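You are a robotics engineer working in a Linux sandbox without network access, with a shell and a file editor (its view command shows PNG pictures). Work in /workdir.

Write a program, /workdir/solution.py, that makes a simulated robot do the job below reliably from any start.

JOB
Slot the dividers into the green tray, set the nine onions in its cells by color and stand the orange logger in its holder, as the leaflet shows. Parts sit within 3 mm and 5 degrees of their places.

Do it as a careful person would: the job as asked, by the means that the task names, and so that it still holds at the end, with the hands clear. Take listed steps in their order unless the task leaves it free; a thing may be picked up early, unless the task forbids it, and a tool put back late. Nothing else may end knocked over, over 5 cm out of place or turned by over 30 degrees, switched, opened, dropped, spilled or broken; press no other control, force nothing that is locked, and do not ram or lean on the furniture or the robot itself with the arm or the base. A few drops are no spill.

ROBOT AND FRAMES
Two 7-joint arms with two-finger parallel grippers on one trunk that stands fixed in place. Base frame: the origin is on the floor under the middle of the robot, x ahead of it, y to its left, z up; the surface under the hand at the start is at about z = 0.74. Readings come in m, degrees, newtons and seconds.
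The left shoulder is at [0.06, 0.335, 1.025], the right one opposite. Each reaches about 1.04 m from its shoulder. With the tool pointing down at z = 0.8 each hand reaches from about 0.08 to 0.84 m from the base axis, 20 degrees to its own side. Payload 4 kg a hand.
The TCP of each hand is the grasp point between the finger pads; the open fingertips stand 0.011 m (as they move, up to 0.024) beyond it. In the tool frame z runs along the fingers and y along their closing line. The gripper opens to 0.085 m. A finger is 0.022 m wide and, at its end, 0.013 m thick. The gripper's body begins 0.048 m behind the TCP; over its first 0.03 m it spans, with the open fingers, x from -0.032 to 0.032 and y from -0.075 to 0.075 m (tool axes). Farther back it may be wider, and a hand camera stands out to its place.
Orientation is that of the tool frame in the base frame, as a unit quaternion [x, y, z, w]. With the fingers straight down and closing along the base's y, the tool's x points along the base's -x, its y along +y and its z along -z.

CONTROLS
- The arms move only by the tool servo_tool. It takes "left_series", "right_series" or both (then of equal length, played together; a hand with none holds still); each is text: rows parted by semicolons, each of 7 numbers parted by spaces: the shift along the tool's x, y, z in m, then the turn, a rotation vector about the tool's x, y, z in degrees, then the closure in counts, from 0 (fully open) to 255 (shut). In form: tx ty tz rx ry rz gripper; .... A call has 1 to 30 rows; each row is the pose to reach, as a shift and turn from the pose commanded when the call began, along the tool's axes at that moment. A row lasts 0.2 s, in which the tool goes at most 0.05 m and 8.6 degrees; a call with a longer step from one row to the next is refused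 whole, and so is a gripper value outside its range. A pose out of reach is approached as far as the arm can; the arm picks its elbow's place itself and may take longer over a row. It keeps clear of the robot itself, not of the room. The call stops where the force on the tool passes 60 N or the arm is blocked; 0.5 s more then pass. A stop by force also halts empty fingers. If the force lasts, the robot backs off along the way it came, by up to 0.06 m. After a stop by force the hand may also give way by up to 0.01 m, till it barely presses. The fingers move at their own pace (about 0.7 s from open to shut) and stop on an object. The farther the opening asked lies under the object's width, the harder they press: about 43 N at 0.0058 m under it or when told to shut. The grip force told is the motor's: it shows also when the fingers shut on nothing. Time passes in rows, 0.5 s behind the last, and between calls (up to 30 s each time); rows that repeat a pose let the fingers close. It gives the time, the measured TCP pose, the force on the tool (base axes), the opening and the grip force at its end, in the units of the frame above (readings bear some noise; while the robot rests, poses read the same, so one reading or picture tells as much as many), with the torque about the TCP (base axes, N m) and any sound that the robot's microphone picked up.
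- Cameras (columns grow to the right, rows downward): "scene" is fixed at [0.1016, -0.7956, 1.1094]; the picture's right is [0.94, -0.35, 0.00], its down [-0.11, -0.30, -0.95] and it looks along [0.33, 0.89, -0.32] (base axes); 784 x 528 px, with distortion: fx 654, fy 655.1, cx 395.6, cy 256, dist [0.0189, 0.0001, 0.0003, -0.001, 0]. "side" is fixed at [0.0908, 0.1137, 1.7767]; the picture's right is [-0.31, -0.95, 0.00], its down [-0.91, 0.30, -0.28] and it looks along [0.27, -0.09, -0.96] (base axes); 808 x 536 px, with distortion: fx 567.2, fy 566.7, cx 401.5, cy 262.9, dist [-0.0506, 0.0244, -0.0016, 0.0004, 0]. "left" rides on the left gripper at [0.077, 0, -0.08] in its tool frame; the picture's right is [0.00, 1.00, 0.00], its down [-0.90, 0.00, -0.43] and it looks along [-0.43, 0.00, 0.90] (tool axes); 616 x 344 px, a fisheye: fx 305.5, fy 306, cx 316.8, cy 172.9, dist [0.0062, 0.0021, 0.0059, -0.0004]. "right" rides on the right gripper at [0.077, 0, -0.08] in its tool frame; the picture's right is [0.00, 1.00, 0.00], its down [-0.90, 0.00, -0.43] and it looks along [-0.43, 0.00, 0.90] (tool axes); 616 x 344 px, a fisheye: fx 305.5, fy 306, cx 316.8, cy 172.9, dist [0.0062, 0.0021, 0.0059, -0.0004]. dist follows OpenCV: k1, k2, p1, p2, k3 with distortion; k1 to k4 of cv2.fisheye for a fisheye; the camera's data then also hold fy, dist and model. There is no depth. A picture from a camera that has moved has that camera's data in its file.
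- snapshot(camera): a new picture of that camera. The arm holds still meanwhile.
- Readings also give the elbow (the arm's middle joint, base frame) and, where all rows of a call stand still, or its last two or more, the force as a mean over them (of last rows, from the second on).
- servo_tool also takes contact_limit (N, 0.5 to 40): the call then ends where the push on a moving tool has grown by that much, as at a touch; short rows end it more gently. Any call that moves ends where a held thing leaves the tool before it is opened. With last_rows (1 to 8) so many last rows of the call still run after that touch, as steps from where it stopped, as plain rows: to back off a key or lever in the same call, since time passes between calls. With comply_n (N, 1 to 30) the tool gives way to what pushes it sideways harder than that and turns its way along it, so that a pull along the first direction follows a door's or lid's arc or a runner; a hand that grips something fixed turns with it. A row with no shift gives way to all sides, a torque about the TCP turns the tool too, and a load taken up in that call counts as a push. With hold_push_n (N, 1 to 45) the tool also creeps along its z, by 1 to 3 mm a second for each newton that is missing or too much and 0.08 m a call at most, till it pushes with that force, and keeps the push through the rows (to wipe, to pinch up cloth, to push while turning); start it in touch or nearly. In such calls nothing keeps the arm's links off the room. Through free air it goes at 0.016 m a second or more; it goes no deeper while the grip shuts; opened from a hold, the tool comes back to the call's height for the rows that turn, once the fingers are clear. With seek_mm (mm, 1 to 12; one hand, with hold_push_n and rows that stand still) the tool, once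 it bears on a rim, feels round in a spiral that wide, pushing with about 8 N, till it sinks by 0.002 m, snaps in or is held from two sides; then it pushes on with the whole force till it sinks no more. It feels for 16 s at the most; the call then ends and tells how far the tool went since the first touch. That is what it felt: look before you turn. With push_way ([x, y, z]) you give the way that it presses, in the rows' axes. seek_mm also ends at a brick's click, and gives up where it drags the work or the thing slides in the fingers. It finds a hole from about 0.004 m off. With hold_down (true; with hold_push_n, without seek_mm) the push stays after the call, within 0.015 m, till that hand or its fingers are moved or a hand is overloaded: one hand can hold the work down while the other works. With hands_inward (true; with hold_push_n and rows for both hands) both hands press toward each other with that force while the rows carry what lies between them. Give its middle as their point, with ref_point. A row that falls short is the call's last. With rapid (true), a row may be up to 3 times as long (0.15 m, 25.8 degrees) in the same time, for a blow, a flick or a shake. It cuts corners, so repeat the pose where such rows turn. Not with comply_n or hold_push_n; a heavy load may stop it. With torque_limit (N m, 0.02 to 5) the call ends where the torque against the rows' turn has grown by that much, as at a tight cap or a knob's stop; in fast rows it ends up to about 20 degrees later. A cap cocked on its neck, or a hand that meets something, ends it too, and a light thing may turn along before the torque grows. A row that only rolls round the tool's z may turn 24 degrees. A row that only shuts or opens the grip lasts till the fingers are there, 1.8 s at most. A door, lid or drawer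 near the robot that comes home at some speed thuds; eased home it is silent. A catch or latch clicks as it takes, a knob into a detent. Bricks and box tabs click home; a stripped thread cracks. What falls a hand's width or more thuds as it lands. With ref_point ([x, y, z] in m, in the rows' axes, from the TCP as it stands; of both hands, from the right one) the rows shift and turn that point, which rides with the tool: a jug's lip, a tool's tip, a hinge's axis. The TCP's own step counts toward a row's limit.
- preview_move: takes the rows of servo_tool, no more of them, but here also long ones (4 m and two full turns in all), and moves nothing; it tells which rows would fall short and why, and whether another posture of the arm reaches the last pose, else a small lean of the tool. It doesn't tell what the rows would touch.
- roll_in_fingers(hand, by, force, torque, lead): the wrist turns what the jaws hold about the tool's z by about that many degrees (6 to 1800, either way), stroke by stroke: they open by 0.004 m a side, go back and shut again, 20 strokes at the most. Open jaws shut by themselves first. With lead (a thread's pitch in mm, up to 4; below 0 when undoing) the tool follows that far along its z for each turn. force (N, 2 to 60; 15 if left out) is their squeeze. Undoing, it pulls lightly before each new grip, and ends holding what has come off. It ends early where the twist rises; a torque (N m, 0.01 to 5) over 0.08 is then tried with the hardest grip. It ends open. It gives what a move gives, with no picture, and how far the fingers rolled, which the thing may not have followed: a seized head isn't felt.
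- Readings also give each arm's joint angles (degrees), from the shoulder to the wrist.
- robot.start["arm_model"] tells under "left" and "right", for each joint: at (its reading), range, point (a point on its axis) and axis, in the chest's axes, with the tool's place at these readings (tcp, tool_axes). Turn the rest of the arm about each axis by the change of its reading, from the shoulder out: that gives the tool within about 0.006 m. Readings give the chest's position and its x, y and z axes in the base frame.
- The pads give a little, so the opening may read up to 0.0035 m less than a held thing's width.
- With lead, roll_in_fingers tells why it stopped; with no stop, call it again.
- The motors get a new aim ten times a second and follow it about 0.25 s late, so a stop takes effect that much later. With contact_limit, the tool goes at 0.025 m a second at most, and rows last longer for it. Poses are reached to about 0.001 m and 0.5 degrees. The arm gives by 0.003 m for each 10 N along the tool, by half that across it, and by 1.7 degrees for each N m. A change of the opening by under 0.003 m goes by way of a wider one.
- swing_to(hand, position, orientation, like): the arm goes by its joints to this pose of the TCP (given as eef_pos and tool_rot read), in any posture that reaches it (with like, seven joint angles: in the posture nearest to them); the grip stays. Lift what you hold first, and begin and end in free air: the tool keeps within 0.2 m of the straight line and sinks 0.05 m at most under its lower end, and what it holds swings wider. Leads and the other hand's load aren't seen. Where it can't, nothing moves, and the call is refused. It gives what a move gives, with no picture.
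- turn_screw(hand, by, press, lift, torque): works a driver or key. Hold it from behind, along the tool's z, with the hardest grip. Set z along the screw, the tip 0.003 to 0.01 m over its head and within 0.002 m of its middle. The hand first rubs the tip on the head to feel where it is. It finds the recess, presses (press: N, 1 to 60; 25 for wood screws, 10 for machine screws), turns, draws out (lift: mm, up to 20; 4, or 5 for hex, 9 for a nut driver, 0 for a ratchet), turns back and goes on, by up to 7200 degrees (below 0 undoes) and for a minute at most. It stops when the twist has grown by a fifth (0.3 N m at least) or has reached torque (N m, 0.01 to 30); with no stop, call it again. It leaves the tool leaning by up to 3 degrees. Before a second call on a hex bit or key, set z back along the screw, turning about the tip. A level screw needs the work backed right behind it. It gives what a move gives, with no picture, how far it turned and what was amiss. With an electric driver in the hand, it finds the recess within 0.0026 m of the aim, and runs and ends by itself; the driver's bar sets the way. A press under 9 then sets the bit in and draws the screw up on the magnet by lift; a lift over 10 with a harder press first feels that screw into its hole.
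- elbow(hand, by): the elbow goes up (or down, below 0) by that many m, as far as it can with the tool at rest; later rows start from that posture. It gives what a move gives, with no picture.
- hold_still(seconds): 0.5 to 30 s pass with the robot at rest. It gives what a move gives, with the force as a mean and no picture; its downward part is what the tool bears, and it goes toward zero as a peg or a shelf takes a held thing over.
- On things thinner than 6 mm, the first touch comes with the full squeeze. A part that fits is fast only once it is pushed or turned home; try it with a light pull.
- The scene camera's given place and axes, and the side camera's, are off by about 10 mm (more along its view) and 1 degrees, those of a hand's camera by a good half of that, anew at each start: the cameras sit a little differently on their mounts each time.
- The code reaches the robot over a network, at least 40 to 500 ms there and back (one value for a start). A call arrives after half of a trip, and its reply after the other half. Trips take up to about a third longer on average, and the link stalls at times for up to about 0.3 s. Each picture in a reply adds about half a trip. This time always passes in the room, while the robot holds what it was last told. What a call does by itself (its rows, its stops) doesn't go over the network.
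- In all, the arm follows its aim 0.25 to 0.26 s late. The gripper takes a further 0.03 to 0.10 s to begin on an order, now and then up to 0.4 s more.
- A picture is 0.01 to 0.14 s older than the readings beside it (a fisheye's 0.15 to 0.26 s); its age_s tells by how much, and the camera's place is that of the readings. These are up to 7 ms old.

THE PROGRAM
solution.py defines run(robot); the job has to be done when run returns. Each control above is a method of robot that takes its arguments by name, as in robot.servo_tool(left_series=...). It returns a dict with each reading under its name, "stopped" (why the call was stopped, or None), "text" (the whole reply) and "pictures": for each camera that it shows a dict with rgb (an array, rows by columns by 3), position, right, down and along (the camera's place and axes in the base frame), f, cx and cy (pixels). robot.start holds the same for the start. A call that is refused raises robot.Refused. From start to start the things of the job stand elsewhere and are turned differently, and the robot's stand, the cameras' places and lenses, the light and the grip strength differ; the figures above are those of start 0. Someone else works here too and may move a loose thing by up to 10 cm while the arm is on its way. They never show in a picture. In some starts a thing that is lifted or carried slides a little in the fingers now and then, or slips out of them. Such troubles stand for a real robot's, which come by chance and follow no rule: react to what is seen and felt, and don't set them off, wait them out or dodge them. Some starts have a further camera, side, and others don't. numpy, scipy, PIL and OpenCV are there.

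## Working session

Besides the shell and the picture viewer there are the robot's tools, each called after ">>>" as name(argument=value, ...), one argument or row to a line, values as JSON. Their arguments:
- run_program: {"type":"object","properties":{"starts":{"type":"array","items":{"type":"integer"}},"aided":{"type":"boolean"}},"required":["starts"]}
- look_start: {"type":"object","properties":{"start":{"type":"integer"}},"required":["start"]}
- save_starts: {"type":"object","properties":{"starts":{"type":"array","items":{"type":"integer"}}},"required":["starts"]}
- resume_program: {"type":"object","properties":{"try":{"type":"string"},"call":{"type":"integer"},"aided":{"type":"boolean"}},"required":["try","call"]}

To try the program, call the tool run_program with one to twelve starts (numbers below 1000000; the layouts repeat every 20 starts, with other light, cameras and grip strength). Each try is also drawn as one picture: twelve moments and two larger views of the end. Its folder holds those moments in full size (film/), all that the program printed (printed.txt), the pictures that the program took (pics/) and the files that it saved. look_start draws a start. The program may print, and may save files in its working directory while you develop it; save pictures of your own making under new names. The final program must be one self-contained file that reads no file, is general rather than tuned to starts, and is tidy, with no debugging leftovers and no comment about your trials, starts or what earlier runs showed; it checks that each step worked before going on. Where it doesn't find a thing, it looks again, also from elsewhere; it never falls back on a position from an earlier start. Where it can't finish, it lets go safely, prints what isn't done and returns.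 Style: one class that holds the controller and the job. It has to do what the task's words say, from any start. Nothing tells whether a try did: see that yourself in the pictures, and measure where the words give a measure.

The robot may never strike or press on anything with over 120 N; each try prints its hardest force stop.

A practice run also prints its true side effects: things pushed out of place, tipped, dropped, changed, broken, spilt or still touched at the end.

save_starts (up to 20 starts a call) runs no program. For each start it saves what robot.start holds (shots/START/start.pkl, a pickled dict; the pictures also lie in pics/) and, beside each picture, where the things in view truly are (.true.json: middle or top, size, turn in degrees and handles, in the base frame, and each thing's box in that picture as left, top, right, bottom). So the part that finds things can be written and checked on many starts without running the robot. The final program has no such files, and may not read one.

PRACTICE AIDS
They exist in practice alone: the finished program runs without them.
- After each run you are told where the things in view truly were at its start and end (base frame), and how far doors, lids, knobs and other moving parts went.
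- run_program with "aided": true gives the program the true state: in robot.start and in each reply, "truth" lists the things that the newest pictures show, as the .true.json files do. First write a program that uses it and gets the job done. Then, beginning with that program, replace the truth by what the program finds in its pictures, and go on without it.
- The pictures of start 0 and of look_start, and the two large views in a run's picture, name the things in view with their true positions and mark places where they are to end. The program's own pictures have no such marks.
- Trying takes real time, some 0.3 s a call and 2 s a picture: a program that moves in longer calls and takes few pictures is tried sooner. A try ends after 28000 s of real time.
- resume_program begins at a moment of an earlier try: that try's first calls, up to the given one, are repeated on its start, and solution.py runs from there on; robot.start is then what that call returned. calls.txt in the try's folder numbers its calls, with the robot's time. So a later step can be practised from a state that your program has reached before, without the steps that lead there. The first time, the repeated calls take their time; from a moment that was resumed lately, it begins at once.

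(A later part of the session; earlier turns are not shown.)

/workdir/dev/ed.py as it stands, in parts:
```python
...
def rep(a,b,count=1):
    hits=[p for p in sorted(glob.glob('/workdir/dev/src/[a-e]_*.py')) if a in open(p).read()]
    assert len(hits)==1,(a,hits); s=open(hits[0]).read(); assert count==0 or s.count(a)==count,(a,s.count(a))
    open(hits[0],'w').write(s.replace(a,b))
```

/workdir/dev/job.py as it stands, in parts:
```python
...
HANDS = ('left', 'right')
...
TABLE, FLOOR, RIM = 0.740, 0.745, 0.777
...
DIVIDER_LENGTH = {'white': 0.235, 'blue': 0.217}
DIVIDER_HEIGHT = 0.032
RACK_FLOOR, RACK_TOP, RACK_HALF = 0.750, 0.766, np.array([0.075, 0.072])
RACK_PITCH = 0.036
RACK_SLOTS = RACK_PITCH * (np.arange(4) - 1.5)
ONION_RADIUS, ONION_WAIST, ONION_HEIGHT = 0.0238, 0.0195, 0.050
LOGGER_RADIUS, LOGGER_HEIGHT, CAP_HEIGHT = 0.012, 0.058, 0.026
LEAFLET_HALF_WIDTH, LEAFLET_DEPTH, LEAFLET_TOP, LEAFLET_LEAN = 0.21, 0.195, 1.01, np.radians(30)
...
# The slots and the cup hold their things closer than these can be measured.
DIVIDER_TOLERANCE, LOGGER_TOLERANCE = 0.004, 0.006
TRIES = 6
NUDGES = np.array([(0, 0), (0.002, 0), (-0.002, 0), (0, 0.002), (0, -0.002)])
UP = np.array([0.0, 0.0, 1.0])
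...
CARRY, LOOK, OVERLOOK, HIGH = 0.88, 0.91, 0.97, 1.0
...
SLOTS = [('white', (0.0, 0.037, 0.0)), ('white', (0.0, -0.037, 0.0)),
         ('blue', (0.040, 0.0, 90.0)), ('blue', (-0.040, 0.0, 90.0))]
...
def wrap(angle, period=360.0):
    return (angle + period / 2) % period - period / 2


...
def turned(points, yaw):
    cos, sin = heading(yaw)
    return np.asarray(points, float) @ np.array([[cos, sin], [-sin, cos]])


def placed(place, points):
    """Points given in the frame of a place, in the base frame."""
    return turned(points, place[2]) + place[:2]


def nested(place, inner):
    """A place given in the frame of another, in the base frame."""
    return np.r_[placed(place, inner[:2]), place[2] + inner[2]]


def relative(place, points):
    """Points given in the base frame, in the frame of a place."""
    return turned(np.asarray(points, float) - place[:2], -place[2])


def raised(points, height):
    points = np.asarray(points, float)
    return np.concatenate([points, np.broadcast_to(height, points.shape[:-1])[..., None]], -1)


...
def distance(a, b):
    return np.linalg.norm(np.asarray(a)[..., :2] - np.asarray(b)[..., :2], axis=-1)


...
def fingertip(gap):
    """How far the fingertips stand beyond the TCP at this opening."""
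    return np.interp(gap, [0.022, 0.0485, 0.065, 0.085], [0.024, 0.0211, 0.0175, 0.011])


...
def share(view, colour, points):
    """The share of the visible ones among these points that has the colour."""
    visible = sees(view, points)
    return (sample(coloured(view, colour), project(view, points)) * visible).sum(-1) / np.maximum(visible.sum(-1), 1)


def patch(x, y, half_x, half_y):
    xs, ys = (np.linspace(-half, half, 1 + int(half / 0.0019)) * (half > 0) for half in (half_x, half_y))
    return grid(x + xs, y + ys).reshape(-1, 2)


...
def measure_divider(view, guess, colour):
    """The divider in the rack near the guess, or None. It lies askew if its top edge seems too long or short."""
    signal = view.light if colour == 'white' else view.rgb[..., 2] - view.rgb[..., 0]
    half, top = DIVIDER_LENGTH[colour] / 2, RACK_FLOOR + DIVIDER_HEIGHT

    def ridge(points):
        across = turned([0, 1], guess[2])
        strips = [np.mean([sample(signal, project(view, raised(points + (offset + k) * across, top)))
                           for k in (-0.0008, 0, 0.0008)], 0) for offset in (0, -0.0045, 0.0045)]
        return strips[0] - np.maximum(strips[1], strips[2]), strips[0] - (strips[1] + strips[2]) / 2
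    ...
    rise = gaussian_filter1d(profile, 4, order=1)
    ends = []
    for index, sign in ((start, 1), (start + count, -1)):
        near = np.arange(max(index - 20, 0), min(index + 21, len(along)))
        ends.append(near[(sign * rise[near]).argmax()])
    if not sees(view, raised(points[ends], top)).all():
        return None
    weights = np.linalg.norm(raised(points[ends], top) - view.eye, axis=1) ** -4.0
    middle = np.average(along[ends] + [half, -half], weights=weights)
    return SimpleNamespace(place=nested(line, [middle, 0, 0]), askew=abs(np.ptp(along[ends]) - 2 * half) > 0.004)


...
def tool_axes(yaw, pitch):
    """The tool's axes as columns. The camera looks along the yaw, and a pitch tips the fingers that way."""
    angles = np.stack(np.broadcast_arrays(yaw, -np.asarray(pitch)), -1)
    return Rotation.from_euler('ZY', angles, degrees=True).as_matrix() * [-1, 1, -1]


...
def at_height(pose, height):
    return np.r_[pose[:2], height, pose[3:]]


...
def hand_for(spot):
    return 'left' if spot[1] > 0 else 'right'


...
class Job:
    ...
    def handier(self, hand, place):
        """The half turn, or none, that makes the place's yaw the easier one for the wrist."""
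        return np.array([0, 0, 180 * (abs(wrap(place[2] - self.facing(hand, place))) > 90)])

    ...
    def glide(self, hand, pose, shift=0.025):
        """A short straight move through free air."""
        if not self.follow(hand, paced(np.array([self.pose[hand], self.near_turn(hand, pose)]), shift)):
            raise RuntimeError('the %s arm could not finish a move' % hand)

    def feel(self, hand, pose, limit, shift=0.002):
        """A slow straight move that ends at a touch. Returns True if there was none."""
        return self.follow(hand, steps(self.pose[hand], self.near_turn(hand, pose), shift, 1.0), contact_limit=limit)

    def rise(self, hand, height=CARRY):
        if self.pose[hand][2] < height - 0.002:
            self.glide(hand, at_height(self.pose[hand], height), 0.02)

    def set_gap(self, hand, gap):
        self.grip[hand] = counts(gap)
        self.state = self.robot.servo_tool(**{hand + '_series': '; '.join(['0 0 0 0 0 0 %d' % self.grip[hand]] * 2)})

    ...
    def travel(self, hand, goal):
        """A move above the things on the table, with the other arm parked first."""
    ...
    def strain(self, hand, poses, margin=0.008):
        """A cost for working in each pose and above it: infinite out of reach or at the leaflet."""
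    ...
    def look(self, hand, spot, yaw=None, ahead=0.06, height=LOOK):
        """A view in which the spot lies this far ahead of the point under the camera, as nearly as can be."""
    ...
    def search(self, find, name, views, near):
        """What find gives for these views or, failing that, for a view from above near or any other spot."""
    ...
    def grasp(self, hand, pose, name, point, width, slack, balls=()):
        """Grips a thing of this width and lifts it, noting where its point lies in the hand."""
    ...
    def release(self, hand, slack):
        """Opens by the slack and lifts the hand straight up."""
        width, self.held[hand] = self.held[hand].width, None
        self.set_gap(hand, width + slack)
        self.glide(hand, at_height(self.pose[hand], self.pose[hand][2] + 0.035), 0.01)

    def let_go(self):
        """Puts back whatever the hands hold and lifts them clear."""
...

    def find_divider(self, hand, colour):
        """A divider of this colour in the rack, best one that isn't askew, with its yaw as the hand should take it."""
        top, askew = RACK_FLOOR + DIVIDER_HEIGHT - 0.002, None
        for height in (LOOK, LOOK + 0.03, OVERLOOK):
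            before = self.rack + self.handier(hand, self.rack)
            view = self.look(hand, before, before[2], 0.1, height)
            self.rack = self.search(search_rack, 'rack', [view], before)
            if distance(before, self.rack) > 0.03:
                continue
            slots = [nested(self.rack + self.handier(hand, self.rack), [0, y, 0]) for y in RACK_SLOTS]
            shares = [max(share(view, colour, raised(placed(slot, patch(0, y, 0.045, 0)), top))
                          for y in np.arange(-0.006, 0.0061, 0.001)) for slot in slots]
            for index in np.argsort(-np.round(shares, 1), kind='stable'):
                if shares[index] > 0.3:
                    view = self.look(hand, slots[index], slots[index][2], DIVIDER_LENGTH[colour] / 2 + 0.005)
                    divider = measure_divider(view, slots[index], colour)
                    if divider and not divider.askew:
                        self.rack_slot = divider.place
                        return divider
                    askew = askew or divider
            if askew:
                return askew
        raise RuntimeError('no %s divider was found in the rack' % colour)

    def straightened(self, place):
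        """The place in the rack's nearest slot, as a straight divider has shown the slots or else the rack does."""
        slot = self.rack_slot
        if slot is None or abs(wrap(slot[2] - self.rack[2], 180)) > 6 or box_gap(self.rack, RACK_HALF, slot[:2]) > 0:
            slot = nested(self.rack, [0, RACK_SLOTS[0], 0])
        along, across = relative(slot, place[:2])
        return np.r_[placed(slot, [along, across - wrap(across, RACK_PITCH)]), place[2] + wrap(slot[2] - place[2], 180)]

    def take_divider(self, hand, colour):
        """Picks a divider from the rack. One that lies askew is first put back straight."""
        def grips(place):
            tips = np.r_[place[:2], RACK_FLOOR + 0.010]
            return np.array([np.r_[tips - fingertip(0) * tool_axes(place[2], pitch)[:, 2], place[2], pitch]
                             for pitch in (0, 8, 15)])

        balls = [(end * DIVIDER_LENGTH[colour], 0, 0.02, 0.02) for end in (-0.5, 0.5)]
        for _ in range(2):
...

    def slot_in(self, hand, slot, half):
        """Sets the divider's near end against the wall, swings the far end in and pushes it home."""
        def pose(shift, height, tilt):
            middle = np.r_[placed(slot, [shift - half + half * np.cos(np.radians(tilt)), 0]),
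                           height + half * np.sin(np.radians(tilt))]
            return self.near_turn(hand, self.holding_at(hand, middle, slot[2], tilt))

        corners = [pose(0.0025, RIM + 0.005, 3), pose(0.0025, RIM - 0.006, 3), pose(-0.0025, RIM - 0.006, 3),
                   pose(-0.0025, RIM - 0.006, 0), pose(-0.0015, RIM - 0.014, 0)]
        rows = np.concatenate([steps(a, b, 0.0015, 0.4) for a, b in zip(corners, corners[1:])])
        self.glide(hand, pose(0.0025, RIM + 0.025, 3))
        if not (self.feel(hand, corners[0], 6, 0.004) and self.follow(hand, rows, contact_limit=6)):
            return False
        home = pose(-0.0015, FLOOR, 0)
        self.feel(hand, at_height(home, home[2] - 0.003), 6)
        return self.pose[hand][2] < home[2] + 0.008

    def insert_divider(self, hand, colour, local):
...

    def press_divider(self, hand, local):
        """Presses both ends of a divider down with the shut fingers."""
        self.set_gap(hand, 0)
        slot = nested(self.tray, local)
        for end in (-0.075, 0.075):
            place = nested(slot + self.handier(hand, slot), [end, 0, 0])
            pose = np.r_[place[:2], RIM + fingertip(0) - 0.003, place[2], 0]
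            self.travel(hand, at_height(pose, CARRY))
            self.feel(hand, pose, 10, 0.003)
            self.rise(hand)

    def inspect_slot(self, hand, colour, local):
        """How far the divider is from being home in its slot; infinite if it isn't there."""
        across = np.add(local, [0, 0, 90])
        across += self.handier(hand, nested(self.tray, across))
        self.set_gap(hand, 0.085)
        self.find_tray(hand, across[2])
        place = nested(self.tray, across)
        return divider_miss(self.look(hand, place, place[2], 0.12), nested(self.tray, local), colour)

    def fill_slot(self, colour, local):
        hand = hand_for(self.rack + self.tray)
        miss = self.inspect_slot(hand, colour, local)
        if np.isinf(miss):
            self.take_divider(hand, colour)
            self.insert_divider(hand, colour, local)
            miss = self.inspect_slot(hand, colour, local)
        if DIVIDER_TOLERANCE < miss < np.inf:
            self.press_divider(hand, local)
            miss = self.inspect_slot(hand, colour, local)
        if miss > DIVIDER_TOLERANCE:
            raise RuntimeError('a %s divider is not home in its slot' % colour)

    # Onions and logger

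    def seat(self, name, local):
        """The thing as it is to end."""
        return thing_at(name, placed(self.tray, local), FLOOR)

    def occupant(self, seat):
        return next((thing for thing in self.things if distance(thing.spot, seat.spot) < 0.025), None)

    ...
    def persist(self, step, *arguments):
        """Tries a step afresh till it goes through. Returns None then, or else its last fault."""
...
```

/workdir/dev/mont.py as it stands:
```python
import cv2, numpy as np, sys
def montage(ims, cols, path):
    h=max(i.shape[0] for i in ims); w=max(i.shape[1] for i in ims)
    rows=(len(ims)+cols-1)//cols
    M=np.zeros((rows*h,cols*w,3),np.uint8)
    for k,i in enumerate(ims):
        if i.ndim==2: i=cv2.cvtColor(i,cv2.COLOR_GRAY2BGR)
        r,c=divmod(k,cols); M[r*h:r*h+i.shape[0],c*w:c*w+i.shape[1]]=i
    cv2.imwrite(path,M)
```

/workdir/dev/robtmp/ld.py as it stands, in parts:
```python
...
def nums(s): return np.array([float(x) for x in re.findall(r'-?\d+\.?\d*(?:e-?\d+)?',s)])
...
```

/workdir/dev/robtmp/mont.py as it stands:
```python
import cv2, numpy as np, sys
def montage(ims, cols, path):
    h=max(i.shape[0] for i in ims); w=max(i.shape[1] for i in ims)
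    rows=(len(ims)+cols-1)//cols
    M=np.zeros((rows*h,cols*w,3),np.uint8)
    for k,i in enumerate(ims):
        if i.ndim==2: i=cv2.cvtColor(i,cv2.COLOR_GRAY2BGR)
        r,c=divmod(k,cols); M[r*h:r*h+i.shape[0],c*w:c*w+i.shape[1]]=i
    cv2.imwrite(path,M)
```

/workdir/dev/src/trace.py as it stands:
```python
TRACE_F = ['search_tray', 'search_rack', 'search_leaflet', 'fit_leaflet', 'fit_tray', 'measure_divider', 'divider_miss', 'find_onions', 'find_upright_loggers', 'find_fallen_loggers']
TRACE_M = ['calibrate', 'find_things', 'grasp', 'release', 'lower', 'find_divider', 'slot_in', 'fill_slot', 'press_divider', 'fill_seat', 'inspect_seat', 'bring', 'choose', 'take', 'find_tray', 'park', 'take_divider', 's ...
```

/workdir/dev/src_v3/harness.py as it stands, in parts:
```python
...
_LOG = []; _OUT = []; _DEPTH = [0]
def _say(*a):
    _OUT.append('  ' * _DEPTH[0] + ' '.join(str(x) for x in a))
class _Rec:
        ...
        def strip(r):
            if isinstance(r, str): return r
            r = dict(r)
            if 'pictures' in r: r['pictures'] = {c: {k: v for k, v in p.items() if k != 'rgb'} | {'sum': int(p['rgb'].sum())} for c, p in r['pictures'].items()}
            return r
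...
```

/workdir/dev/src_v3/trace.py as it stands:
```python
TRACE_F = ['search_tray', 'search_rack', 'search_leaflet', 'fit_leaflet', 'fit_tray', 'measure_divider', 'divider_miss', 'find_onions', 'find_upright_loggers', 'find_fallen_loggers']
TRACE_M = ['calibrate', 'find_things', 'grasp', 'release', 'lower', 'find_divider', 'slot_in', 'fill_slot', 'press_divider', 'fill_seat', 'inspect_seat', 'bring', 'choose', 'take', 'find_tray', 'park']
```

```bash
cd /workdir/dev; cat > t45.py <<'EOF'
from ld import *
import sys
for run in sys.argv[1:]:
    P=[]; sl=''
    for l in open(run+'/trace.txt'):
        s=l.strip()
        if s.startswith('< find_divider'): P.append((sl,nums(s)[:3])); sl=''
        if s.startswith('! grasp') and 'divider slipped' in s: sl='*'
    o=[]
    for (_,a),(t,b) in zip(P,P[1:]):
        e=wrap(relative(a,placed(b,[(-.065,0),(.065,0)]))[:,1],0.036)*1e3; o.append('%s%.1f/%.1f'%(t,*e))
    print(os.path.basename(run),*o)
EOF
python3 t45.py ../runs/02[01]_* ../runs/016_*; grep -l press_divider ../runs/*/trace.txt | tr '\n' ' '; for f in $(grep -l press_divider ../runs/01*/trace.txt | head -4); do grep -A8 -m1 "> press_divider" $f | grep -o "\[0.*\] F \[[^]]*\]\|STOP" | sed -n 2,8p | tr '\n' ' '; echo; done
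```

```text
020_start123 0.7/0.2 -0.6/-0.1 -0.3/0.2
020_start140 -0.0/-0.0 -0.4/-0.4 0.0/0.6
020_start142 *-0.3/0.3 1.0/-0.1 -0.4/-0.4 -0.4/0.2
020_start144 -0.4/-0.4 -0.0/-0.0 0.1/0.1
020_start147 *1.0/0.5 -1.6/-0.6 0.6/0.1 -0.6/-0.1
020_start149 1.3/-0.3 -1.7/-0.1 0.2/-0.3
020_start150 -1.0/0.1 -0.0/-0.1 0.0/0.0
020_start155 -0.3/0.2 0.0/0.0 0.0/0.0
021_start200 0.1/0.6 0.3/-0.2 -0.3/0.2
021_start201 -1.4/-0.3 0.6/0.1 -0.2/0.3
021_start202 -0.5/-0.5 0.2/-0.3 -0.9/-0.4
021_start206 -0.0/-0.0 0.4/-0.2 -0.7/-0.2
021_start208 0.2/0.7 0.0/0.0 -0.1/-0.1
021_start209 -0.3/0.2 -0.4/-0.4 -0.1/-0.1
021_start211 0.0/0.0 -0.4/-0.4 0.4/0.4
021_start212 -0.3/0.3 -0.6/-0.1 0.0/0.0
021_start213 -0.8/-0.8 -0.7/-0.7 -1.8/-1.8
021_start214 -0.6/-0.1 -0.6/-0.1 0.3/-0.2
021_start218 0.7/0.1 -0.4/-0.4 -0.3/0.2
021_start219 -0.7/-0.2 -0.1/-0.7 -0.4/-0.4
016_start13 1.6/0.1 -0.3/0.2 -0.6/-0.1
016_start14 0.7/0.2 -0.6/-0.1 *-0.5/-0.5 0.5/0.5
016_start17 *-0.8/-0.8 -0.2/0.9 -0.8/-0.8 0.4/0.4
016_start18 0.6/0.1 -1.0/-0.5 0.4/0.4
../runs/015_start0/trace.txt ../runs/015_start2/trace.txt ../runs/015_start7/trace.txt ../runs/015_start9/trace.txt ../runs/016_start14/trace.txt ../runs/019_start123/trace.txt ../runs/027_start703/trace.txt ../runs/027_start705/trace.txt [0.4648, 0.0471, 0.8809] F [-0.9, -0.2, -0.2] [0.4637, 0.0462, 0.8007] F [-0.6, -0.7, 4.4] [0.4642, 0.0468, 0.8783] F [-0.3, -0.4, 0.1] [0.3107, 0.0507, 0.8796] F [0.3, 0.6, -1.1] [0.3155, 0.0515, 0.8005] F [0.0, -0.1, 6.0] [0.3138, 0.0523, 0.8803] F [-0.3, 0.3, -0.2] 
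[0.4403, -0.0617, 0.88] F [-0.2, -1.0, -0.3] [0.4407, -0.0612, 0.8005] F [0.3, 0.6, 3.4] [0.4413, -0.0622, 0.881] F [-1.1, 0.0, -0.5] [0.4353, 0.0882, 0.8802] F [0.9, 0.4, -0.5] [0.4353, 0.0884, 0.8004] F [-1.5, 1.3, 6.5] [0.4337, 0.0884, 0.8793] F [0.0, 0.3, 0.0] 
[0.6239, 0.1675, 0.8801] F [-0.4, 0.1, 0.6] [0.6238, 0.1678, 0.8008] F [0.3, -0.4, 2.9] [0.624, 0.1674, 0.881] F [-0.5, 0.5, 0.3] [0.4735, 0.1581, 0.88] F [0.1, -0.1, -0.8] [0.475, 0.1573, 0.8005] F [0.0, -0.1, 7.0] [0.4741, 0.1579, 0.8807] F [0.6, 0.4, -0.3] 
[0.4749, 0.0339, 0.8791] F [0.3, 0.3, -0.3] [0.476, 0.0335, 0.8006] F [-0.1, 1.4, 5.3] [0.4756, 0.0335, 0.8804] F [-0.5, -0.4, -0.3] [0.453, 0.1824, 0.8799] F [0.4, 0.3, -0.1] [0.4542, 0.1818, 0.8006] F [-0.1, 0.6, 6.4] [0.4534, 0.1822, 0.8802] F [-0.3, -0.3, 0.3] 
```

```bash
cd /workdir; for r in 016_start14 019_start123 027_start703; do echo == $r; grep -B4 -A9 -m1 "> press_divider" runs/$r/trace.txt | sed 's/^ *//; s/ M \[.*gap/ gap/; s/ J \[[^]]*\]//; s/  */ /g' | cut -c1-110 | grep -v "0\.8[78]\|snap";  grep -A22 -m1 "> press_divider" runs/$r/trace.txt | grep divider_miss; done
```

```text
== 016_start14
#85 l t227 [0.4754, 0.058, 0.9104] F [-0.3, -0.6, 0.4] gap 0.0852 
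= fit_tray([view], [ 0.3966 0.0726 79.6512]) -> [[ 0.395 0.0723 78.7928], None]
= divider_miss(view, [ 0.4313 0.0651 78.7928], white) -> 0.0052
> press_divider(left, [0.0, -0.037, 0.0])
#87 l t230 [0.4753, 0.0581, 0.9102] F [0.13, -0.1, -0.03] gap 0.0001 
#89 l t240 [0.4158, -0.0087, 0.8006] F [-0.1, -0.9, 3.3] gap 0.0001 
#92 l t251 [0.4454, 0.1388, 0.8002] F [-0.6, 0.6, 6.8] gap 0.0001 
> find_tray(left, [ 0. -0.037 90. ], 0.12)
  = divider_miss(view, [ 0.432   0.0644 79.1888], white) -> 0.0032
  = divider_miss(view, [  0.404    0.1106 169.5746], blue) -> inf
== 019_start123
#59 l t157 [0.4451, 0.1399, 0.9102] F [0.2, 0.0, 0.2] gap 0.0853 
= fit_tray([view], [ 0.3658 0.1453 265.9665]) -> [[ 0.3634 0.1448 265.3133], None]
= divider_miss(view, [ 0.4002 0.1418 265.3133], white) -> 0.0048
> press_divider(left, [0.0, 0.037, 0.0])
#61 l t160 [0.4451, 0.1399, 0.9102] F [-0.1, -0.05, 0.06] gap 0.0001 
#63 l t170 [0.3933, 0.0675, 0.8008] F [-1.7, 0.9, 5.3] gap 0.0001 
#66 l t180 [0.4063, 0.2172, 0.8003] F [-1.6, 1.6, 6.9] gap 0.0001 
> find_tray(left, [ 0. 0.037 270. ], 0.12)
  = divider_miss(view, [  0.3991   0.1416 265.3148], white) -> 0.0072
  = divider_miss(view, [  0.3996   0.1415 265.4532], white) -> 0.006
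== 027_start703
= fit_tray([view], [ 0.3633 0.1438 266.8609]) -> [[ 0.3634 0.1438 267.0403], None]
#381 l t726 [0.3626, 0.1391, 0.9112] F [-0.4, -0.9, 0.1] gap 0.0852 
= divider_miss(view, [ 0.3655 0.1838 357.0403], blue) -> 0.0164
> press_divider(left, [-0.04, 0.0, 90.0])
#383 l t728 [0.3625, 0.1393, 0.9111] F [-0.1, -0.04, 0.02] gap 0.0 
#385 l t738 [0.4406, 0.1791, 0.8006] F [1.0, -0.7, 5.0] gap 0.0 
#388 l t749 [0.2907, 0.1862, 0.8005] F [-0.6, 0.3, 7.7] gap 0.0 
> find_tray(left, 180.0)
  = divider_miss(view, [  0.3652   0.1839 356.9582], blue) -> 0.0004
```

```bash
cd /workdir/dev; cat > e7.py <<'EOF'
from ed import rep
import re
rep('''    """The divider in the rack near the guess, or None. It lies askew if its top edge seems too long or short."""''',
    '''    """The place of a divider that stands in the rack near the guess, found from its top edge, or None."""''')
rep("""    middle = np.average(along[ends] + [half, -half], weights=weights)
    return SimpleNamespace(place=nested(line, [middle, 0, 0]), askew=abs(np.ptp(along[ends]) - 2 * half) > 0.004)
""","""    return nested(line, [np.average(along[ends] + [half, -half], weights=weights), 0, 0])
""")
rep("""RACK_SLOTS = RACK_PITCH * (np.arange(4) - 1.5)
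""","""RACK_SLOTS = RACK_PITCH * (np.arange(4) - 1.5)
RACK_COMBS = ((-0.065, 0.0), (0.065, 0.0))
""")
rep("""DIVIDER_TOLERANCE, LOGGER_TOLERANCE = 0.004, 0.006
""","""DIVIDER_TOLERANCE, LOGGER_TOLERANCE = 0.004, 0.006
FELT_TOLERANCE = 0.002
""")
p='src/e_job.py'; s=open(p).read()
a=s.index("    def find_divider("); b=s.index("    def slot_in(")
s=s[:a]+'''    def find_divider(self, hand, colour):
        """The place of a divider of this colour in the rack, with its yaw as the hand should take it."""
        top = RACK_FLOOR + DIVIDER_HEIGHT - 0.002
        for height in (LOOK, LOOK + 0.03, OVERLOOK):
            before = self.rack + self.handier(hand, self.rack)
            view = self.look(hand, before, before[2], 0.1, height)
            self.rack = self.search(search_rack, 'rack', [view], before)
            if distance(before, self.rack) > 0.012 or abs(wrap(before[2] - self.rack[2], 180)) > 8:
                self.rack_slot = None
            if distance(before, self.rack) > 0.03:
                continue
            slots = [nested(self.rack + self.handier(hand, self.rack), [0, y, 0]) for y in RACK_SLOTS]
            shares = [max(share(view, colour, raised(placed(slot, patch(0, y, 0.045, 0)), top))
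                          for y in np.arange(-0.006, 0.0061, 0.001)) for slot in slots]
            for index in np.argsort(-np.round(shares, 1), kind='stable'):
                if shares[index] > 0.3:
                    view = self.look(hand, slots[index], slots[index][2], DIVIDER_LENGTH[colour] / 2 + 0.005)
                    place = measure_divider(view, slots[index], colour)
                    if place is not None:
                        return place
        raise RuntimeError('no %s divider was found in the rack' % colour)

    def nearest_slot(self, place):
        """The place itself if it is in a slot of the rack, going by the slot last used; else the nearest that is."""
        if self.rack_slot is None:
            return place
        along, across = relative(self.rack_slot, place[:2])
        slot = nested(self.rack_slot, [along, across - wrap(across, RACK_PITCH), 0])
        slot[2] = place[2] + wrap(slot[2] - place[2], 180)
        return place if distance(placed(place, RACK_COMBS), placed(slot, RACK_COMBS)).max() < 0.003 else slot

    def grasp_divider(self, hand, colour, place, floor):
        """Picks a divider up by its middle. If it has to be put back, it goes to the rack's slot last used."""
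        def grips(spot, level):
            return np.array([np.r_[np.r_[spot[:2], level + 0.010] - fingertip(0) * tool_axes(spot[2], pitch)[:, 2],
                                   spot[2], pitch] for pitch in (0, 8, 15)])

        poses, origins = grips(place, floor), grips(self.rack_slot, RACK_FLOOR)
        cost = self.strain(hand, poses) + self.strain(hand, origins)
        if np.isinf(cost.min()):
            raise RuntimeError('the %s divider is out of reach' % colour)
        self.grasp(hand, poses[cost.argmin()], colour + ' divider', np.r_[place[:2], floor], 0.004, 0.016,
                   [(end * DIVIDER_LENGTH[colour], 0, 0.02, 0.02) for end in (-0.5, 0.5)])
        self.held[hand].origin = origins[cost.argmin()]

    def take_divider(self, hand, colour):
        """Picks a divider from the rack. One that rests askew on a comb is first put back straight."""
        for _ in range(2):
            self.let_go()
            place = self.find_divider(hand, colour)
            self.rack_slot = self.nearest_slot(place)
            self.grasp_divider(hand, colour, place, RACK_FLOOR)
            if self.rack_slot is place:
                return

'''+s[b:]
a=s.index("    def press_divider("); b=s.index("    def inspect_slot(")
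s=s[:a]+'''    def press_divider(self, hand, slot):
        """Presses both ends of a divider down. Returns how far it feels from being home; infinite if it isn't there."""
        self.set_gap(hand, 0)
        misses = []
        for end in (-0.075, 0.075):
            home = np.r_[placed(slot, [end, 0]), RIM + fingertip(0), slot[2], 0]
            self.travel(hand, at_height(home, CARRY))
            untouched = self.feel(hand, at_height(home, home[2] - 0.008), 10, 0.003)
            misses.append(np.inf if untouched else abs(self.pose[hand][2] - home[2]))
            self.rise(hand)
        return max(misses)

'''+s[b:]
a=s.index("        if DIVIDER_TOLERANCE < miss < np.inf:"); b=s.index("    # Onions and logger")
s=s[:a]+'''        if miss > DIVIDER_TOLERANCE:
            slot = nested(self.tray, local + self.handier(hand, nested(self.tray, local)))
            miss = self.press_divider(hand, slot)
            if np.isinf(miss):
                raise RuntimeError('the %s divider is not in its slot' % colour)
            if miss > FELT_TOLERANCE:
                self.grasp_divider(hand, colour, slot, FLOOR)
                raise RuntimeError('the %s divider would not go home and was taken out again' % colour)

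'''+s[b:]
open(p,'w').write(s)
EOF
python3 e7.py; sed -i "s/'straightened'/'nearest_slot', 'grasp_divider'/" src/trace.py
cat > x6.py <<'EOF'

def EXPERIMENT(j):
    rng = np.random.default_rng(int(abs(j.state['left_eef_pos'][0]) * 1e4))
    def P(*a):
        f = j.persist(*a)
        if f: print('FAULT', a[0].__name__, a[1:] if a[0].__name__ != 'find_things' else '', f)
        return f
    P(j.find_things, [j.view(h, j.state['pictures'][h]) for h in HANDS])
    if j.rack is None: return
    h = hand_for(j.rack + j.tray)
    def report(tag, o):
        j.set_gap(h, 0.085); j.look(h, o, o[3], 0.1)
        T = [t for t in _LOG[-1][2].get('truth', []) if 'divider' in t['name'] and distance(t['centre'], o) < 0.025]
        print(tag, [(round(t['centre'][2], 3), round(float(wrap(t['yaw'] - o[3], 180)), 1), t['tilt']) for t in T])
        return T and T[0]['tilt'] > 45
    def spoil(colour, local):
        _say('### spoil')
        j.take_divider(h, colour); o = j.held[h].origin
        turn = rng.choice([-1, 1]) * rng.uniform(2.5, 4.5); end = rng.choice([-1, 1])
        side = end * 0.065 * np.sin(np.radians(turn))
        pose = o + np.r_[turned([rng.uniform(-0.006, 0.006), side], o[3]), 0.0105, turn, 0]
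        j.travel(h, at_height(pose, CARRY)); j.glide(h, at_height(pose, pose[2] + 0.01), 0.01); j.feel(h, pose, 3)
        j.release(h, 0.006); j.rise(h)
        return report('askew %s %.1f %d' % (colour, turn, end), o)
    def slide(colour, local):
        _say('### slide')
        j.take_divider(h, colour); d = rng.choice([-1, 1]) * rng.uniform(0.004, 0.010)
        j.held[h].offset = j.held[h].offset + [d, 0, 0]; j.insert_divider(h, colour, local)
        s = nested(j.tray, local); s = s + j.handier(h, s)
        report('slid %s %.1f' % (colour, d * 1e3), np.r_[s[:2], 0, s[2], 0])
    kinds = (spoil, slide) if rng.random() < 0.5 else (slide, spoil)
    for k, slot in enumerate(SLOTS):
        try:
            if kinds[k % 2](*slot): break
        except RuntimeError as e: print('while spoiling:', e)
        if P(j.fill_slot, *slot): break
    P(j.park)
EOF
sh mk.sh x6.py; awk 'length>120' job.py
```

```text
(no output)
```

>>> run_program(
  starts=[701,702,703,704,705,706],
  aided=true,
)

```text
start 701: the program ran to its end; ended at 800 s after 365 calls; force stops 0; side effects: none; picture: runs/028_start701/film.png
truly, at the start (base frame, m): trial tray middle [0.382, 0.074, 0.758], turned -90.0 degrees; white divider middle [0.399, 0.358, 0.766], turned 18.0 degrees; blue divider middle [0.377, 0.427, 0.766], turned 18.0 degrees; white divider middle [0.41, 0.324, 0.766], turned 18.0 degrees; blue divider middle [0.388, 0.393, 0.766], turned 18.0 degrees; humidity logger middle [0.611, 0.401, 0.769], turned 59.0 degrees; small white onion middle [0.38, -0.195, 0.761], turned -104.0 degrees; small brown onion middle [0.471, -0.275, 0.762], turned -88.0 degrees; small red onion middle [0.282, -0.113, 0.761], turned 124.0 degrees; small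 brown onion middle [0.474, -0.149, 0.762], turned 23.0 degrees; small red onion middle [0.272, -0.325, 0.761], turned 52.0 degrees; small white onion middle [0.587, -0.209, 0.761], turned 112.0 degrees; small red onion middle [0.378, -0.322, 0.761], turned -12.0 degrees; small white onion middle [0.367, -0.113, 0.761], turned 136.0 degrees; small brown onion middle [0.288, -0.202, 0.762], turned 63.0 degrees; leaflet middle [0.693, 0.08, 0.873], turned -87.0 degrees
truly, at the end (base frame, m): trial tray middle [0.386, 0.07, 0.758], turned -90.0 degrees; white divider middle [0.434, 0.086, 0.761], turned -90.0 degrees; blue divider middle [0.396, 0.046, 0.761], turned 0.0 degrees; white divider middle [0.36, 0.086, 0.761], turned -90.0 degrees; blue divider middle [0.397, 0.126, 0.761], turned 0.0 degrees; humidity logger middle [0.611, 0.401, 0.769], turned 59.0 degrees; small white onion middle [0.38, -0.195, 0.761], turned -104.0 degrees; small brown onion middle [0.471, -0.275, 0.762], turned -88.0 degrees; small red onion middle [0.282, -0.113, 0.761], turned 124.0 degrees; small brown onion middle [0.474, -0.149, 0.762], turned 23.0 degrees; small red onion middle [0.272, -0.325, 0.761], turned 52.0 degrees; small white onion middle [0.587, -0.209, 0.761], turned 112.0 degrees; small red onion middle [0.378, -0.322, 0.761], turned -12.0 degrees; small white onion middle [0.367, -0.113, 0.761], turned 136.0 degrees; small brown onion middle [0.288, -0.202, 0.762], turned 63.0 degrees; air nozzle middle [0.369, 0.621, 0.763], turned 180.0 degrees
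truly, parts that move: brown mailer left inner wall turns from 90 (shut) to 0 (open) degrees: 0 at the start, 0 to 0 on the way, 0 at the end
while spoiling: the white divider would not go into its slot
askew white 3.0 1 [(0.776, 3.2, 0)]
A step failed: no white divider was found in the rack.
while spoiling: the blue divider would not go into its slot
askew blue -4.1 -1 [(0.772, -4.0, 5)]
calls 366 secs 774 fails ["'no white divider was found in the rack')"]

start 702: the program ran to its end; ended at 650 s after 281 calls; force stops 0; side effects: none; picture: runs/028_start702/film.png
truly, at the start (base frame, m): trial tray middle [0.49, 0.008, 0.758], turned 2.0 degrees; white divider middle [0.442, 0.329, 0.766], turned 36.0 degrees; blue divider middle [0.401, 0.388, 0.766], turned 36.0 degrees; white divider middle [0.463, 0.3, 0.766], turned 36.0 degrees; blue divider middle [0.422, 0.358, 0.766], turned 36.0 degrees; humidity logger middle [0.622, 0.28, 0.769], turned 180.0 degrees; small white onion middle [0.472, -0.252, 0.761], turned -107.0 degrees; small brown onion middle [0.539, -0.344, 0.762], turned -113.0 degrees; small red onion middle [0.292, -0.172, 0.761], turned 58.0 degrees; small brown onion middle [0.486, -0.169, 0.762], turned 16.0 degrees; small red onion middle [0.416, -0.427, 0.761], turned 159.0 degrees; small white onion middle [0.702, -0.23, 0.761], turned 124.0 degrees; small red onion middle [0.405, -0.332, 0.761], turned 64.0 degrees; small white onion middle [0.397, -0.205, 0.761], turned 3.0 degrees; small brown onion middle [0.328, -0.291, 0.762], turned -166.0 degrees; leaflet middle [0.812, 0.114, 0.873], turned -84.0 degrees
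truly, at the end (base frame, m): trial tray middle [0.492, 0.008, 0.758], turned 2.0 degrees; white divider middle [0.474, 0.055, 0.761], turned 2.0 degrees; blue divider middle [0.4, 0.389, 0.766], turned 35.0 degrees; white divider middle [0.473, 0.289, 0.762], turned 35.0 degrees; blue divider middle [0.421, 0.359, 0.766], turned 35.0 degrees; humidity logger middle [0.622, 0.28, 0.769], turned 180.0 degrees; small white onion middle [0.472, -0.252, 0.761], turned -107.0 degrees; small brown onion middle [0.539, -0.344, 0.762], turned -113.0 degrees; small red onion middle [0.292, -0.172, 0.761], turned 58.0 degrees; small brown onion middle [0.486, -0.169, 0.762], turned 16.0 degrees; small red onion middle [0.416, -0.427, 0.761], turned 159.0 degrees; small white onion middle [0.702, -0.23, 0.761], turned 124.0 degrees; small red onion middle [0.405, -0.332, 0.761], turned 64.0 degrees; small white onion middle [0.397, -0.205, 0.761], turned 3.0 degrees; small brown onion middle [0.328, -0.291, 0.762], turned -166.0 degrees; driver module middle [0.364, 0.571, 0.764], turned -90.0 degrees
truly, parts that move: brown mailer left inner wall turns from 90 (shut) to 0 (open) degrees: 0 at the start, 0 to 0 on the way, 0 at the end
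askew white 4.1 1 [(0.772, 4.5, 5)]
while spoiling: the white divider would not go into its slot
A step failed: no white divider was found in the rack.
A step failed: no white divider was found in the rack.
A step failed: no white divider was found in the rack.
A step failed: no white divider was found in the rack.
A step failed: no white divider was found in the rack.
A step failed: no white divider was found in the rack.
FAULT fill_slot ('white', (0.0, -0.037, 0.0)) no white divider was found in the rack
calls 282 secs 669 fails ["'no white divider was found in the rack')"]

start 703: the program ran to its end; ended at 769 s after 381 calls; force stops 0; side effects: none; picture: runs/028_start703/film.png
truly, at the start (base frame, m): trial tray middle [0.354, 0.13, 0.758], turned -94.0 degrees; white divider middle [0.354, 0.398, 0.766], turned -29.0 degrees; blue divider middle [0.389, 0.461, 0.766], turned -29.0 degrees; white divider middle [0.337, 0.366, 0.766], turned -29.0 degrees; blue divider middle [0.371, 0.43, 0.766], turned -29.0 degrees; humidity logger middle [0.525, 0.221, 0.769], turned -90.0 degrees; small white onion middle [0.392, -0.182, 0.761], turned -94.0 degrees; small brown onion middle [0.565, -0.21, 0.762], turned -76.0 degrees; small red onion middle [0.302, -0.093, 0.761], turned 116.0 degrees; small brown onion middle [0.533, 0.013, 0.762], turned 8.0 degrees; small red onion middle [0.276, -0.205, 0.761], turned 133.0 degrees; small white onion middle [0.525, -0.091, 0.761], turned 124.0 degrees; small red onion middle [0.516, -0.293, 0.761], turned -119.0 degrees; small white onion middle [0.437, -0.087, 0.761], turned 139.0 degrees; small brown onion middle [0.373, -0.253, 0.762], turned 69.0 degrees; leaflet middle [0.718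, 0.141, 0.873], turned -83.0 degrees
truly, at the end (base frame, m): trial tray middle [0.356, 0.126, 0.758], turned -94.0 degrees; white divider middle [0.331, 0.143, 0.761], turned -94.0 degrees; blue divider middle [0.365, 0.101, 0.761], turned -4.0 degrees; white divider middle [0.405, 0.138, 0.761], turned -94.0 degrees; blue divider middle [0.371, 0.181, 0.761], turned -4.0 degrees; humidity logger middle [0.525, 0.221, 0.769], turned -90.0 degrees; small white onion middle [0.392, -0.182, 0.761], turned -94.0 degrees; small brown onion middle [0.565, -0.21, 0.762], turned -76.0 degrees; small red onion middle [0.302, -0.093, 0.761], turned 116.0 degrees; small brown onion middle [0.533, 0.013, 0.762], turned 8.0 degrees; small red onion middle [0.276, -0.205, 0.761], turned 133.0 degrees; small white onion middle [0.525, -0.091, 0.761], turned 124.0 degrees; small red onion middle [0.516, -0.293, 0.761], turned -119.0 degrees; small white onion middle [0.437, -0.087, 0.761], turned 139.0 degrees; small brown onion middle [0.373, -0.253, 0.762], turned 69.0 degrees; brown mailer left inner wall middle [0.363, -0.556, 0.741], turned to 0.0 degrees (shut 90.0, open 0.0)
truly, parts that move: brown mailer left inner wall turns from 90 (shut) to 0 (open) degrees: 0 at the start, 0 to 0 on the way, 0 at the end
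askew white -3.4 1 [(0.771, -3.4, 5)]
while spoiling: the white divider would not go into its slot
askew blue 4.0 -1 [(0.772, 3.6, 5)]
A step failed: no blue divider was found in the rack.
while spoiling: the blue divider would not go into its slot
calls 382 secs 801 fails ["'no blue divider was found in the rack')"]

start 704: the program ran to its end; ended at 660 s after 316 calls; force stops 0; side effects: none; picture: runs/028_start704/film.png
truly, at the start (base frame, m): trial tray middle [0.37, 0.119, 0.758], turned 174.0 degrees; white divider middle [0.379, 0.361, 0.766], turned 24.0 degrees; blue divider middle [0.349, 0.427, 0.766], turned 24.0 degrees; white divider middle [0.394, 0.328, 0.766], turned 24.0 degrees; blue divider middle [0.364, 0.394, 0.766], turned 24.0 degrees; humidity logger middle [0.583, 0.346, 0.769], turned 30.0 degrees; small white onion middle [0.4, -0.188, 0.761], turned 104.0 degrees; small brown onion middle [0.454, -0.269, 0.762], turned -102.0 degrees; small red onion middle [0.293, -0.074, 0.761], turned 121.0 degrees; small brown onion middle [0.478, -0.108, 0.762], turned 31.0 degrees; small red onion middle [0.26, -0.246, 0.761], turned 85.0 degrees; small white onion middle [0.548, -0.206, 0.761], turned -70.0 degrees; small red onion middle [0.326, -0.232, 0.761], turned 179.0 degrees; small white onion middle [0.385, -0.092, 0.761], turned 143.0 degrees; small brown onion middle [0.253, -0.157, 0.762], turned 54.0 degrees; leaflet middle [0.729, 0.044, 0.873], turned -92.0 degrees
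truly, at the end (base frame, m): trial tray middle [0.372, 0.113, 0.758], turned 173.0 degrees; white divider middle [0.382, 0.063, 0.761], turned -7.0 degrees; blue divider middle [0.347, 0.105, 0.761], turned -97.0 degrees; white divider middle [0.391, 0.137, 0.761], turned -7.0 degrees; blue divider middle [0.426, 0.096, 0.761], turned -97.0 degrees; humidity logger middle [0.583, 0.346, 0.769], turned 30.0 degrees; small white onion middle [0.4, -0.188, 0.761], turned 104.0 degrees; small brown onion middle [0.454, -0.269, 0.762], turned -102.0 degrees; small red onion middle [0.293, -0.074, 0.761], turned 121.0 degrees; small brown onion middle [0.478, -0.108, 0.762], turned 31.0 degrees; small red onion middle [0.26, -0.246, 0.761], turned 85.0 degrees; small white onion middle [0.548, -0.206, 0.761], turned -70.0 degrees; small red onion middle [0.326, -0.232, 0.761], turned 179.0 degrees; small white onion middle [0.385, -0.092, 0.761], turned 143.0 degrees; small brown onion middle [0.253, -0.157, 0.762], turned 54.0 degrees; brown mailer left inner wall middle [0.363, -0.556, 0.741], turned to 0.0 degrees (shut 90.0, open 0.0)
truly, parts that move: brown mailer left inner wall turns from 90 (shut) to 0 (open) degrees: 0 at the start, 0 to 0 on the way, 0 at the end
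askew white -3.1 -1 [(0.772, -2.5, 5)]
while spoiling: no white divider was found in the rack
askew blue 4.0 1 [(0.772, 3.8, 5)]
A step failed: no blue divider was found in the rack.
while spoiling: the blue divider would not go into its slot
calls 317 secs 674 fails ["'no blue divider was found in the rack')", "'no white divider was found in the rack')"]

start 705: the program ran to its end; ended at 504 s after 290 calls; force stops 0; side effects: none; picture: runs/028_start705/film.png
truly, at the start (base frame, m): trial tray middle [0.355, 0.16, 0.758], turned -87.0 degrees; white divider middle [0.347, 0.425, 0.766], turned -15.0 degrees; blue divider middle [0.366, 0.495, 0.766], turned -15.0 degrees; white divider middle [0.337, 0.391, 0.766], turned -15.0 degrees; blue divider middle [0.356, 0.46, 0.766], turned -15.0 degrees; humidity logger middle [0.517, 0.304, 0.769], turned -17.0 degrees; small white onion middle [0.39, -0.137, 0.761], turned -139.0 degrees; small brown onion middle [0.459, -0.283, 0.762], turned -126.0 degrees; small red onion middle [0.269, -0.075, 0.761], turned 150.0 degrees; small brown onion middle [0.452, -0.041, 0.762], turned 4.0 degrees; small red onion middle [0.286, -0.338, 0.761], turned 90.0 degrees; small white onion middle [0.548, -0.144, 0.761], turned 127.0 degrees; small red onion middle [0.359, -0.28, 0.761], turned -7.0 degrees; small white onion middle [0.357, -0.041, 0.761], turned -83.0 degrees; small brown onion middle [0.301, -0.208, 0.762], turned 74.0 degrees; leaflet middle [0.732, 0.26, 0.873], turned -101.0 degrees
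truly, at the end (base frame, m): trial tray middle [0.355, 0.158, 0.758], turned -87.0 degrees; white divider middle [0.402, 0.177, 0.761], turned -87.0 degrees; blue divider middle [0.366, 0.495, 0.766], turned -15.0 degrees; white divider middle [0.342, 0.399, 0.762], turned -20.0 degrees; blue divider middle [0.356, 0.46, 0.766], turned -15.0 degrees; humidity logger middle [0.517, 0.304, 0.769], turned -17.0 degrees; small white onion middle [0.39, -0.137, 0.761], turned -139.0 degrees; small brown onion middle [0.459, -0.283, 0.762], turned -126.0 degrees; small red onion middle [0.269, -0.075, 0.761], turned 150.0 degrees; small brown onion middle [0.452, -0.041, 0.762], turned 4.0 degrees; small red onion middle [0.286, -0.338, 0.761], turned 90.0 degrees; small white onion middle [0.548, -0.144, 0.761], turned 127.0 degrees; small red onion middle [0.359, -0.28, 0.761], turned -7.0 degrees; small white onion middle [0.357, -0.041, 0.761], turned -83.0 degrees; small brown onion middle [0.301, -0.208, 0.762], turned 74.0 degrees; brown mailer left inner wall middle [0.363, -0.556, 0.741], turned to 0.0 degrees (shut 90.0, open 0.0)
truly, parts that move: brown mailer left inner wall turns from 90 (shut) to 0 (open) degrees: 0 at the start, 0 to 0 on the way, 0 at the end
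askew white -4.3 -1 [(0.776, -4.8, 0)]
A step failed: the fingers met something above the white divider.
while spoiling: no white divider was found in the rack
A step failed: no white divider was found in the rack.
A step failed: no white divider was found in the rack.
A step failed: no white divider was found in the rack.
A step failed: no white divider was found in the rack.
A step failed: no white divider was found in the rack.
A step failed: no white divider was found in the rack.
FAULT fill_slot ('white', (0.0, -0.037, 0.0)) no white divider was found in the rack
calls 291 secs 604 fails ["'no white divider was found in the rack')", "'the fingers met something above the white divid"]

start 706: the program ran to its end; ended at 707 s after 285 calls; force stops 0; side effects: none; picture: runs/028_start706/film.png
truly, at the start (base frame, m): trial tray middle [0.365, 0.18, 0.758], turned -87.0 degrees; white divider middle [0.42, 0.439, 0.766], turned 8.0 degrees; blue divider middle [0.411, 0.51, 0.766], turned 8.0 degrees; white divider middle [0.425, 0.403, 0.766], turned 8.0 degrees; blue divider middle [0.415, 0.475, 0.766], turned 8.0 degrees; humidity logger middle [0.553, 0.277, 0.769], turned -110.0 degrees; small white onion middle [0.393, -0.129, 0.761], turned -15.0 degrees; small brown onion middle [0.498, -0.188, 0.762], turned -122.0 degrees; small red onion middle [0.259, -0.013, 0.761], turned 148.0 degrees; small brown onion middle [0.575, 0.077, 0.762], turned 51.0 degrees; small red onion middle [0.264, -0.276, 0.761], turned -19.0 degrees; small white onion middle [0.528, -0.015, 0.761], turned -178.0 degrees; small red onion middle [0.431, -0.27, 0.761], turned 27.0 degrees; small white onion middle [0.426, -0.039, 0.761], turned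 149.0 degrees; small brown onion middle [0.298, -0.101, 0.762], turned 24.0 degrees; wooden comb stand middle [0.418, 0.457, 0.75], turned -82.0 degrees
truly, at the end (base frame, m): trial tray middle [0.367, 0.176, 0.758], turned -87.0 degrees; white divider middle [0.34, 0.191, 0.761], turned -87.0 degrees; blue divider middle [0.38, 0.153, 0.761], turned 3.0 degrees; white divider middle [0.414, 0.195, 0.761], turned -87.0 degrees; blue divider middle [0.375, 0.232, 0.761], turned 3.0 degrees; humidity logger middle [0.553, 0.277, 0.769], turned -110.0 degrees; small white onion middle [0.393, -0.129, 0.761], turned -15.0 degrees; small brown onion middle [0.498, -0.188, 0.762], turned -122.0 degrees; small red onion middle [0.259, -0.013, 0.761], turned 148.0 degrees; small brown onion middle [0.575, 0.077, 0.762], turned 51.0 degrees; small red onion middle [0.264, -0.276, 0.761], turned -19.0 degrees; small white onion middle [0.528, -0.015, 0.761], turned -178.0 degrees; small red onion middle [0.431, -0.27, 0.761], turned 27.0 degrees; small white onion middle [0.426, -0.039, 0.761], turned 149.0 degrees; small brown onion middle [0.298, -0.101, 0.762], turned 24.0 degrees; brown mailer left outer wall middle [0.363, -0.575, 0.741], turned to -0.0 degrees (shut 90.0, open 0.0)
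truly, parts that move: brown mailer left outer wall turns from 90 (shut) to 0 (open) degrees: -0 at the start, -0 to -0 on the way, -0 at the end
askew white -3.2 -1 [(0.771, -2.9, 5)]
while spoiling: no white divider was found in the rack
askew blue -4.3 1 [(0.771, -3.9, 5)]
A step failed: no blue divider was found in the rack.
while spoiling: the blue divider slipped out of the fingers
calls 286 secs 639 fails ["'no blue divider was found in the rack')", "'no white divider was found in the rack')", "'the blue divider slipped out of the fingers')"]
```

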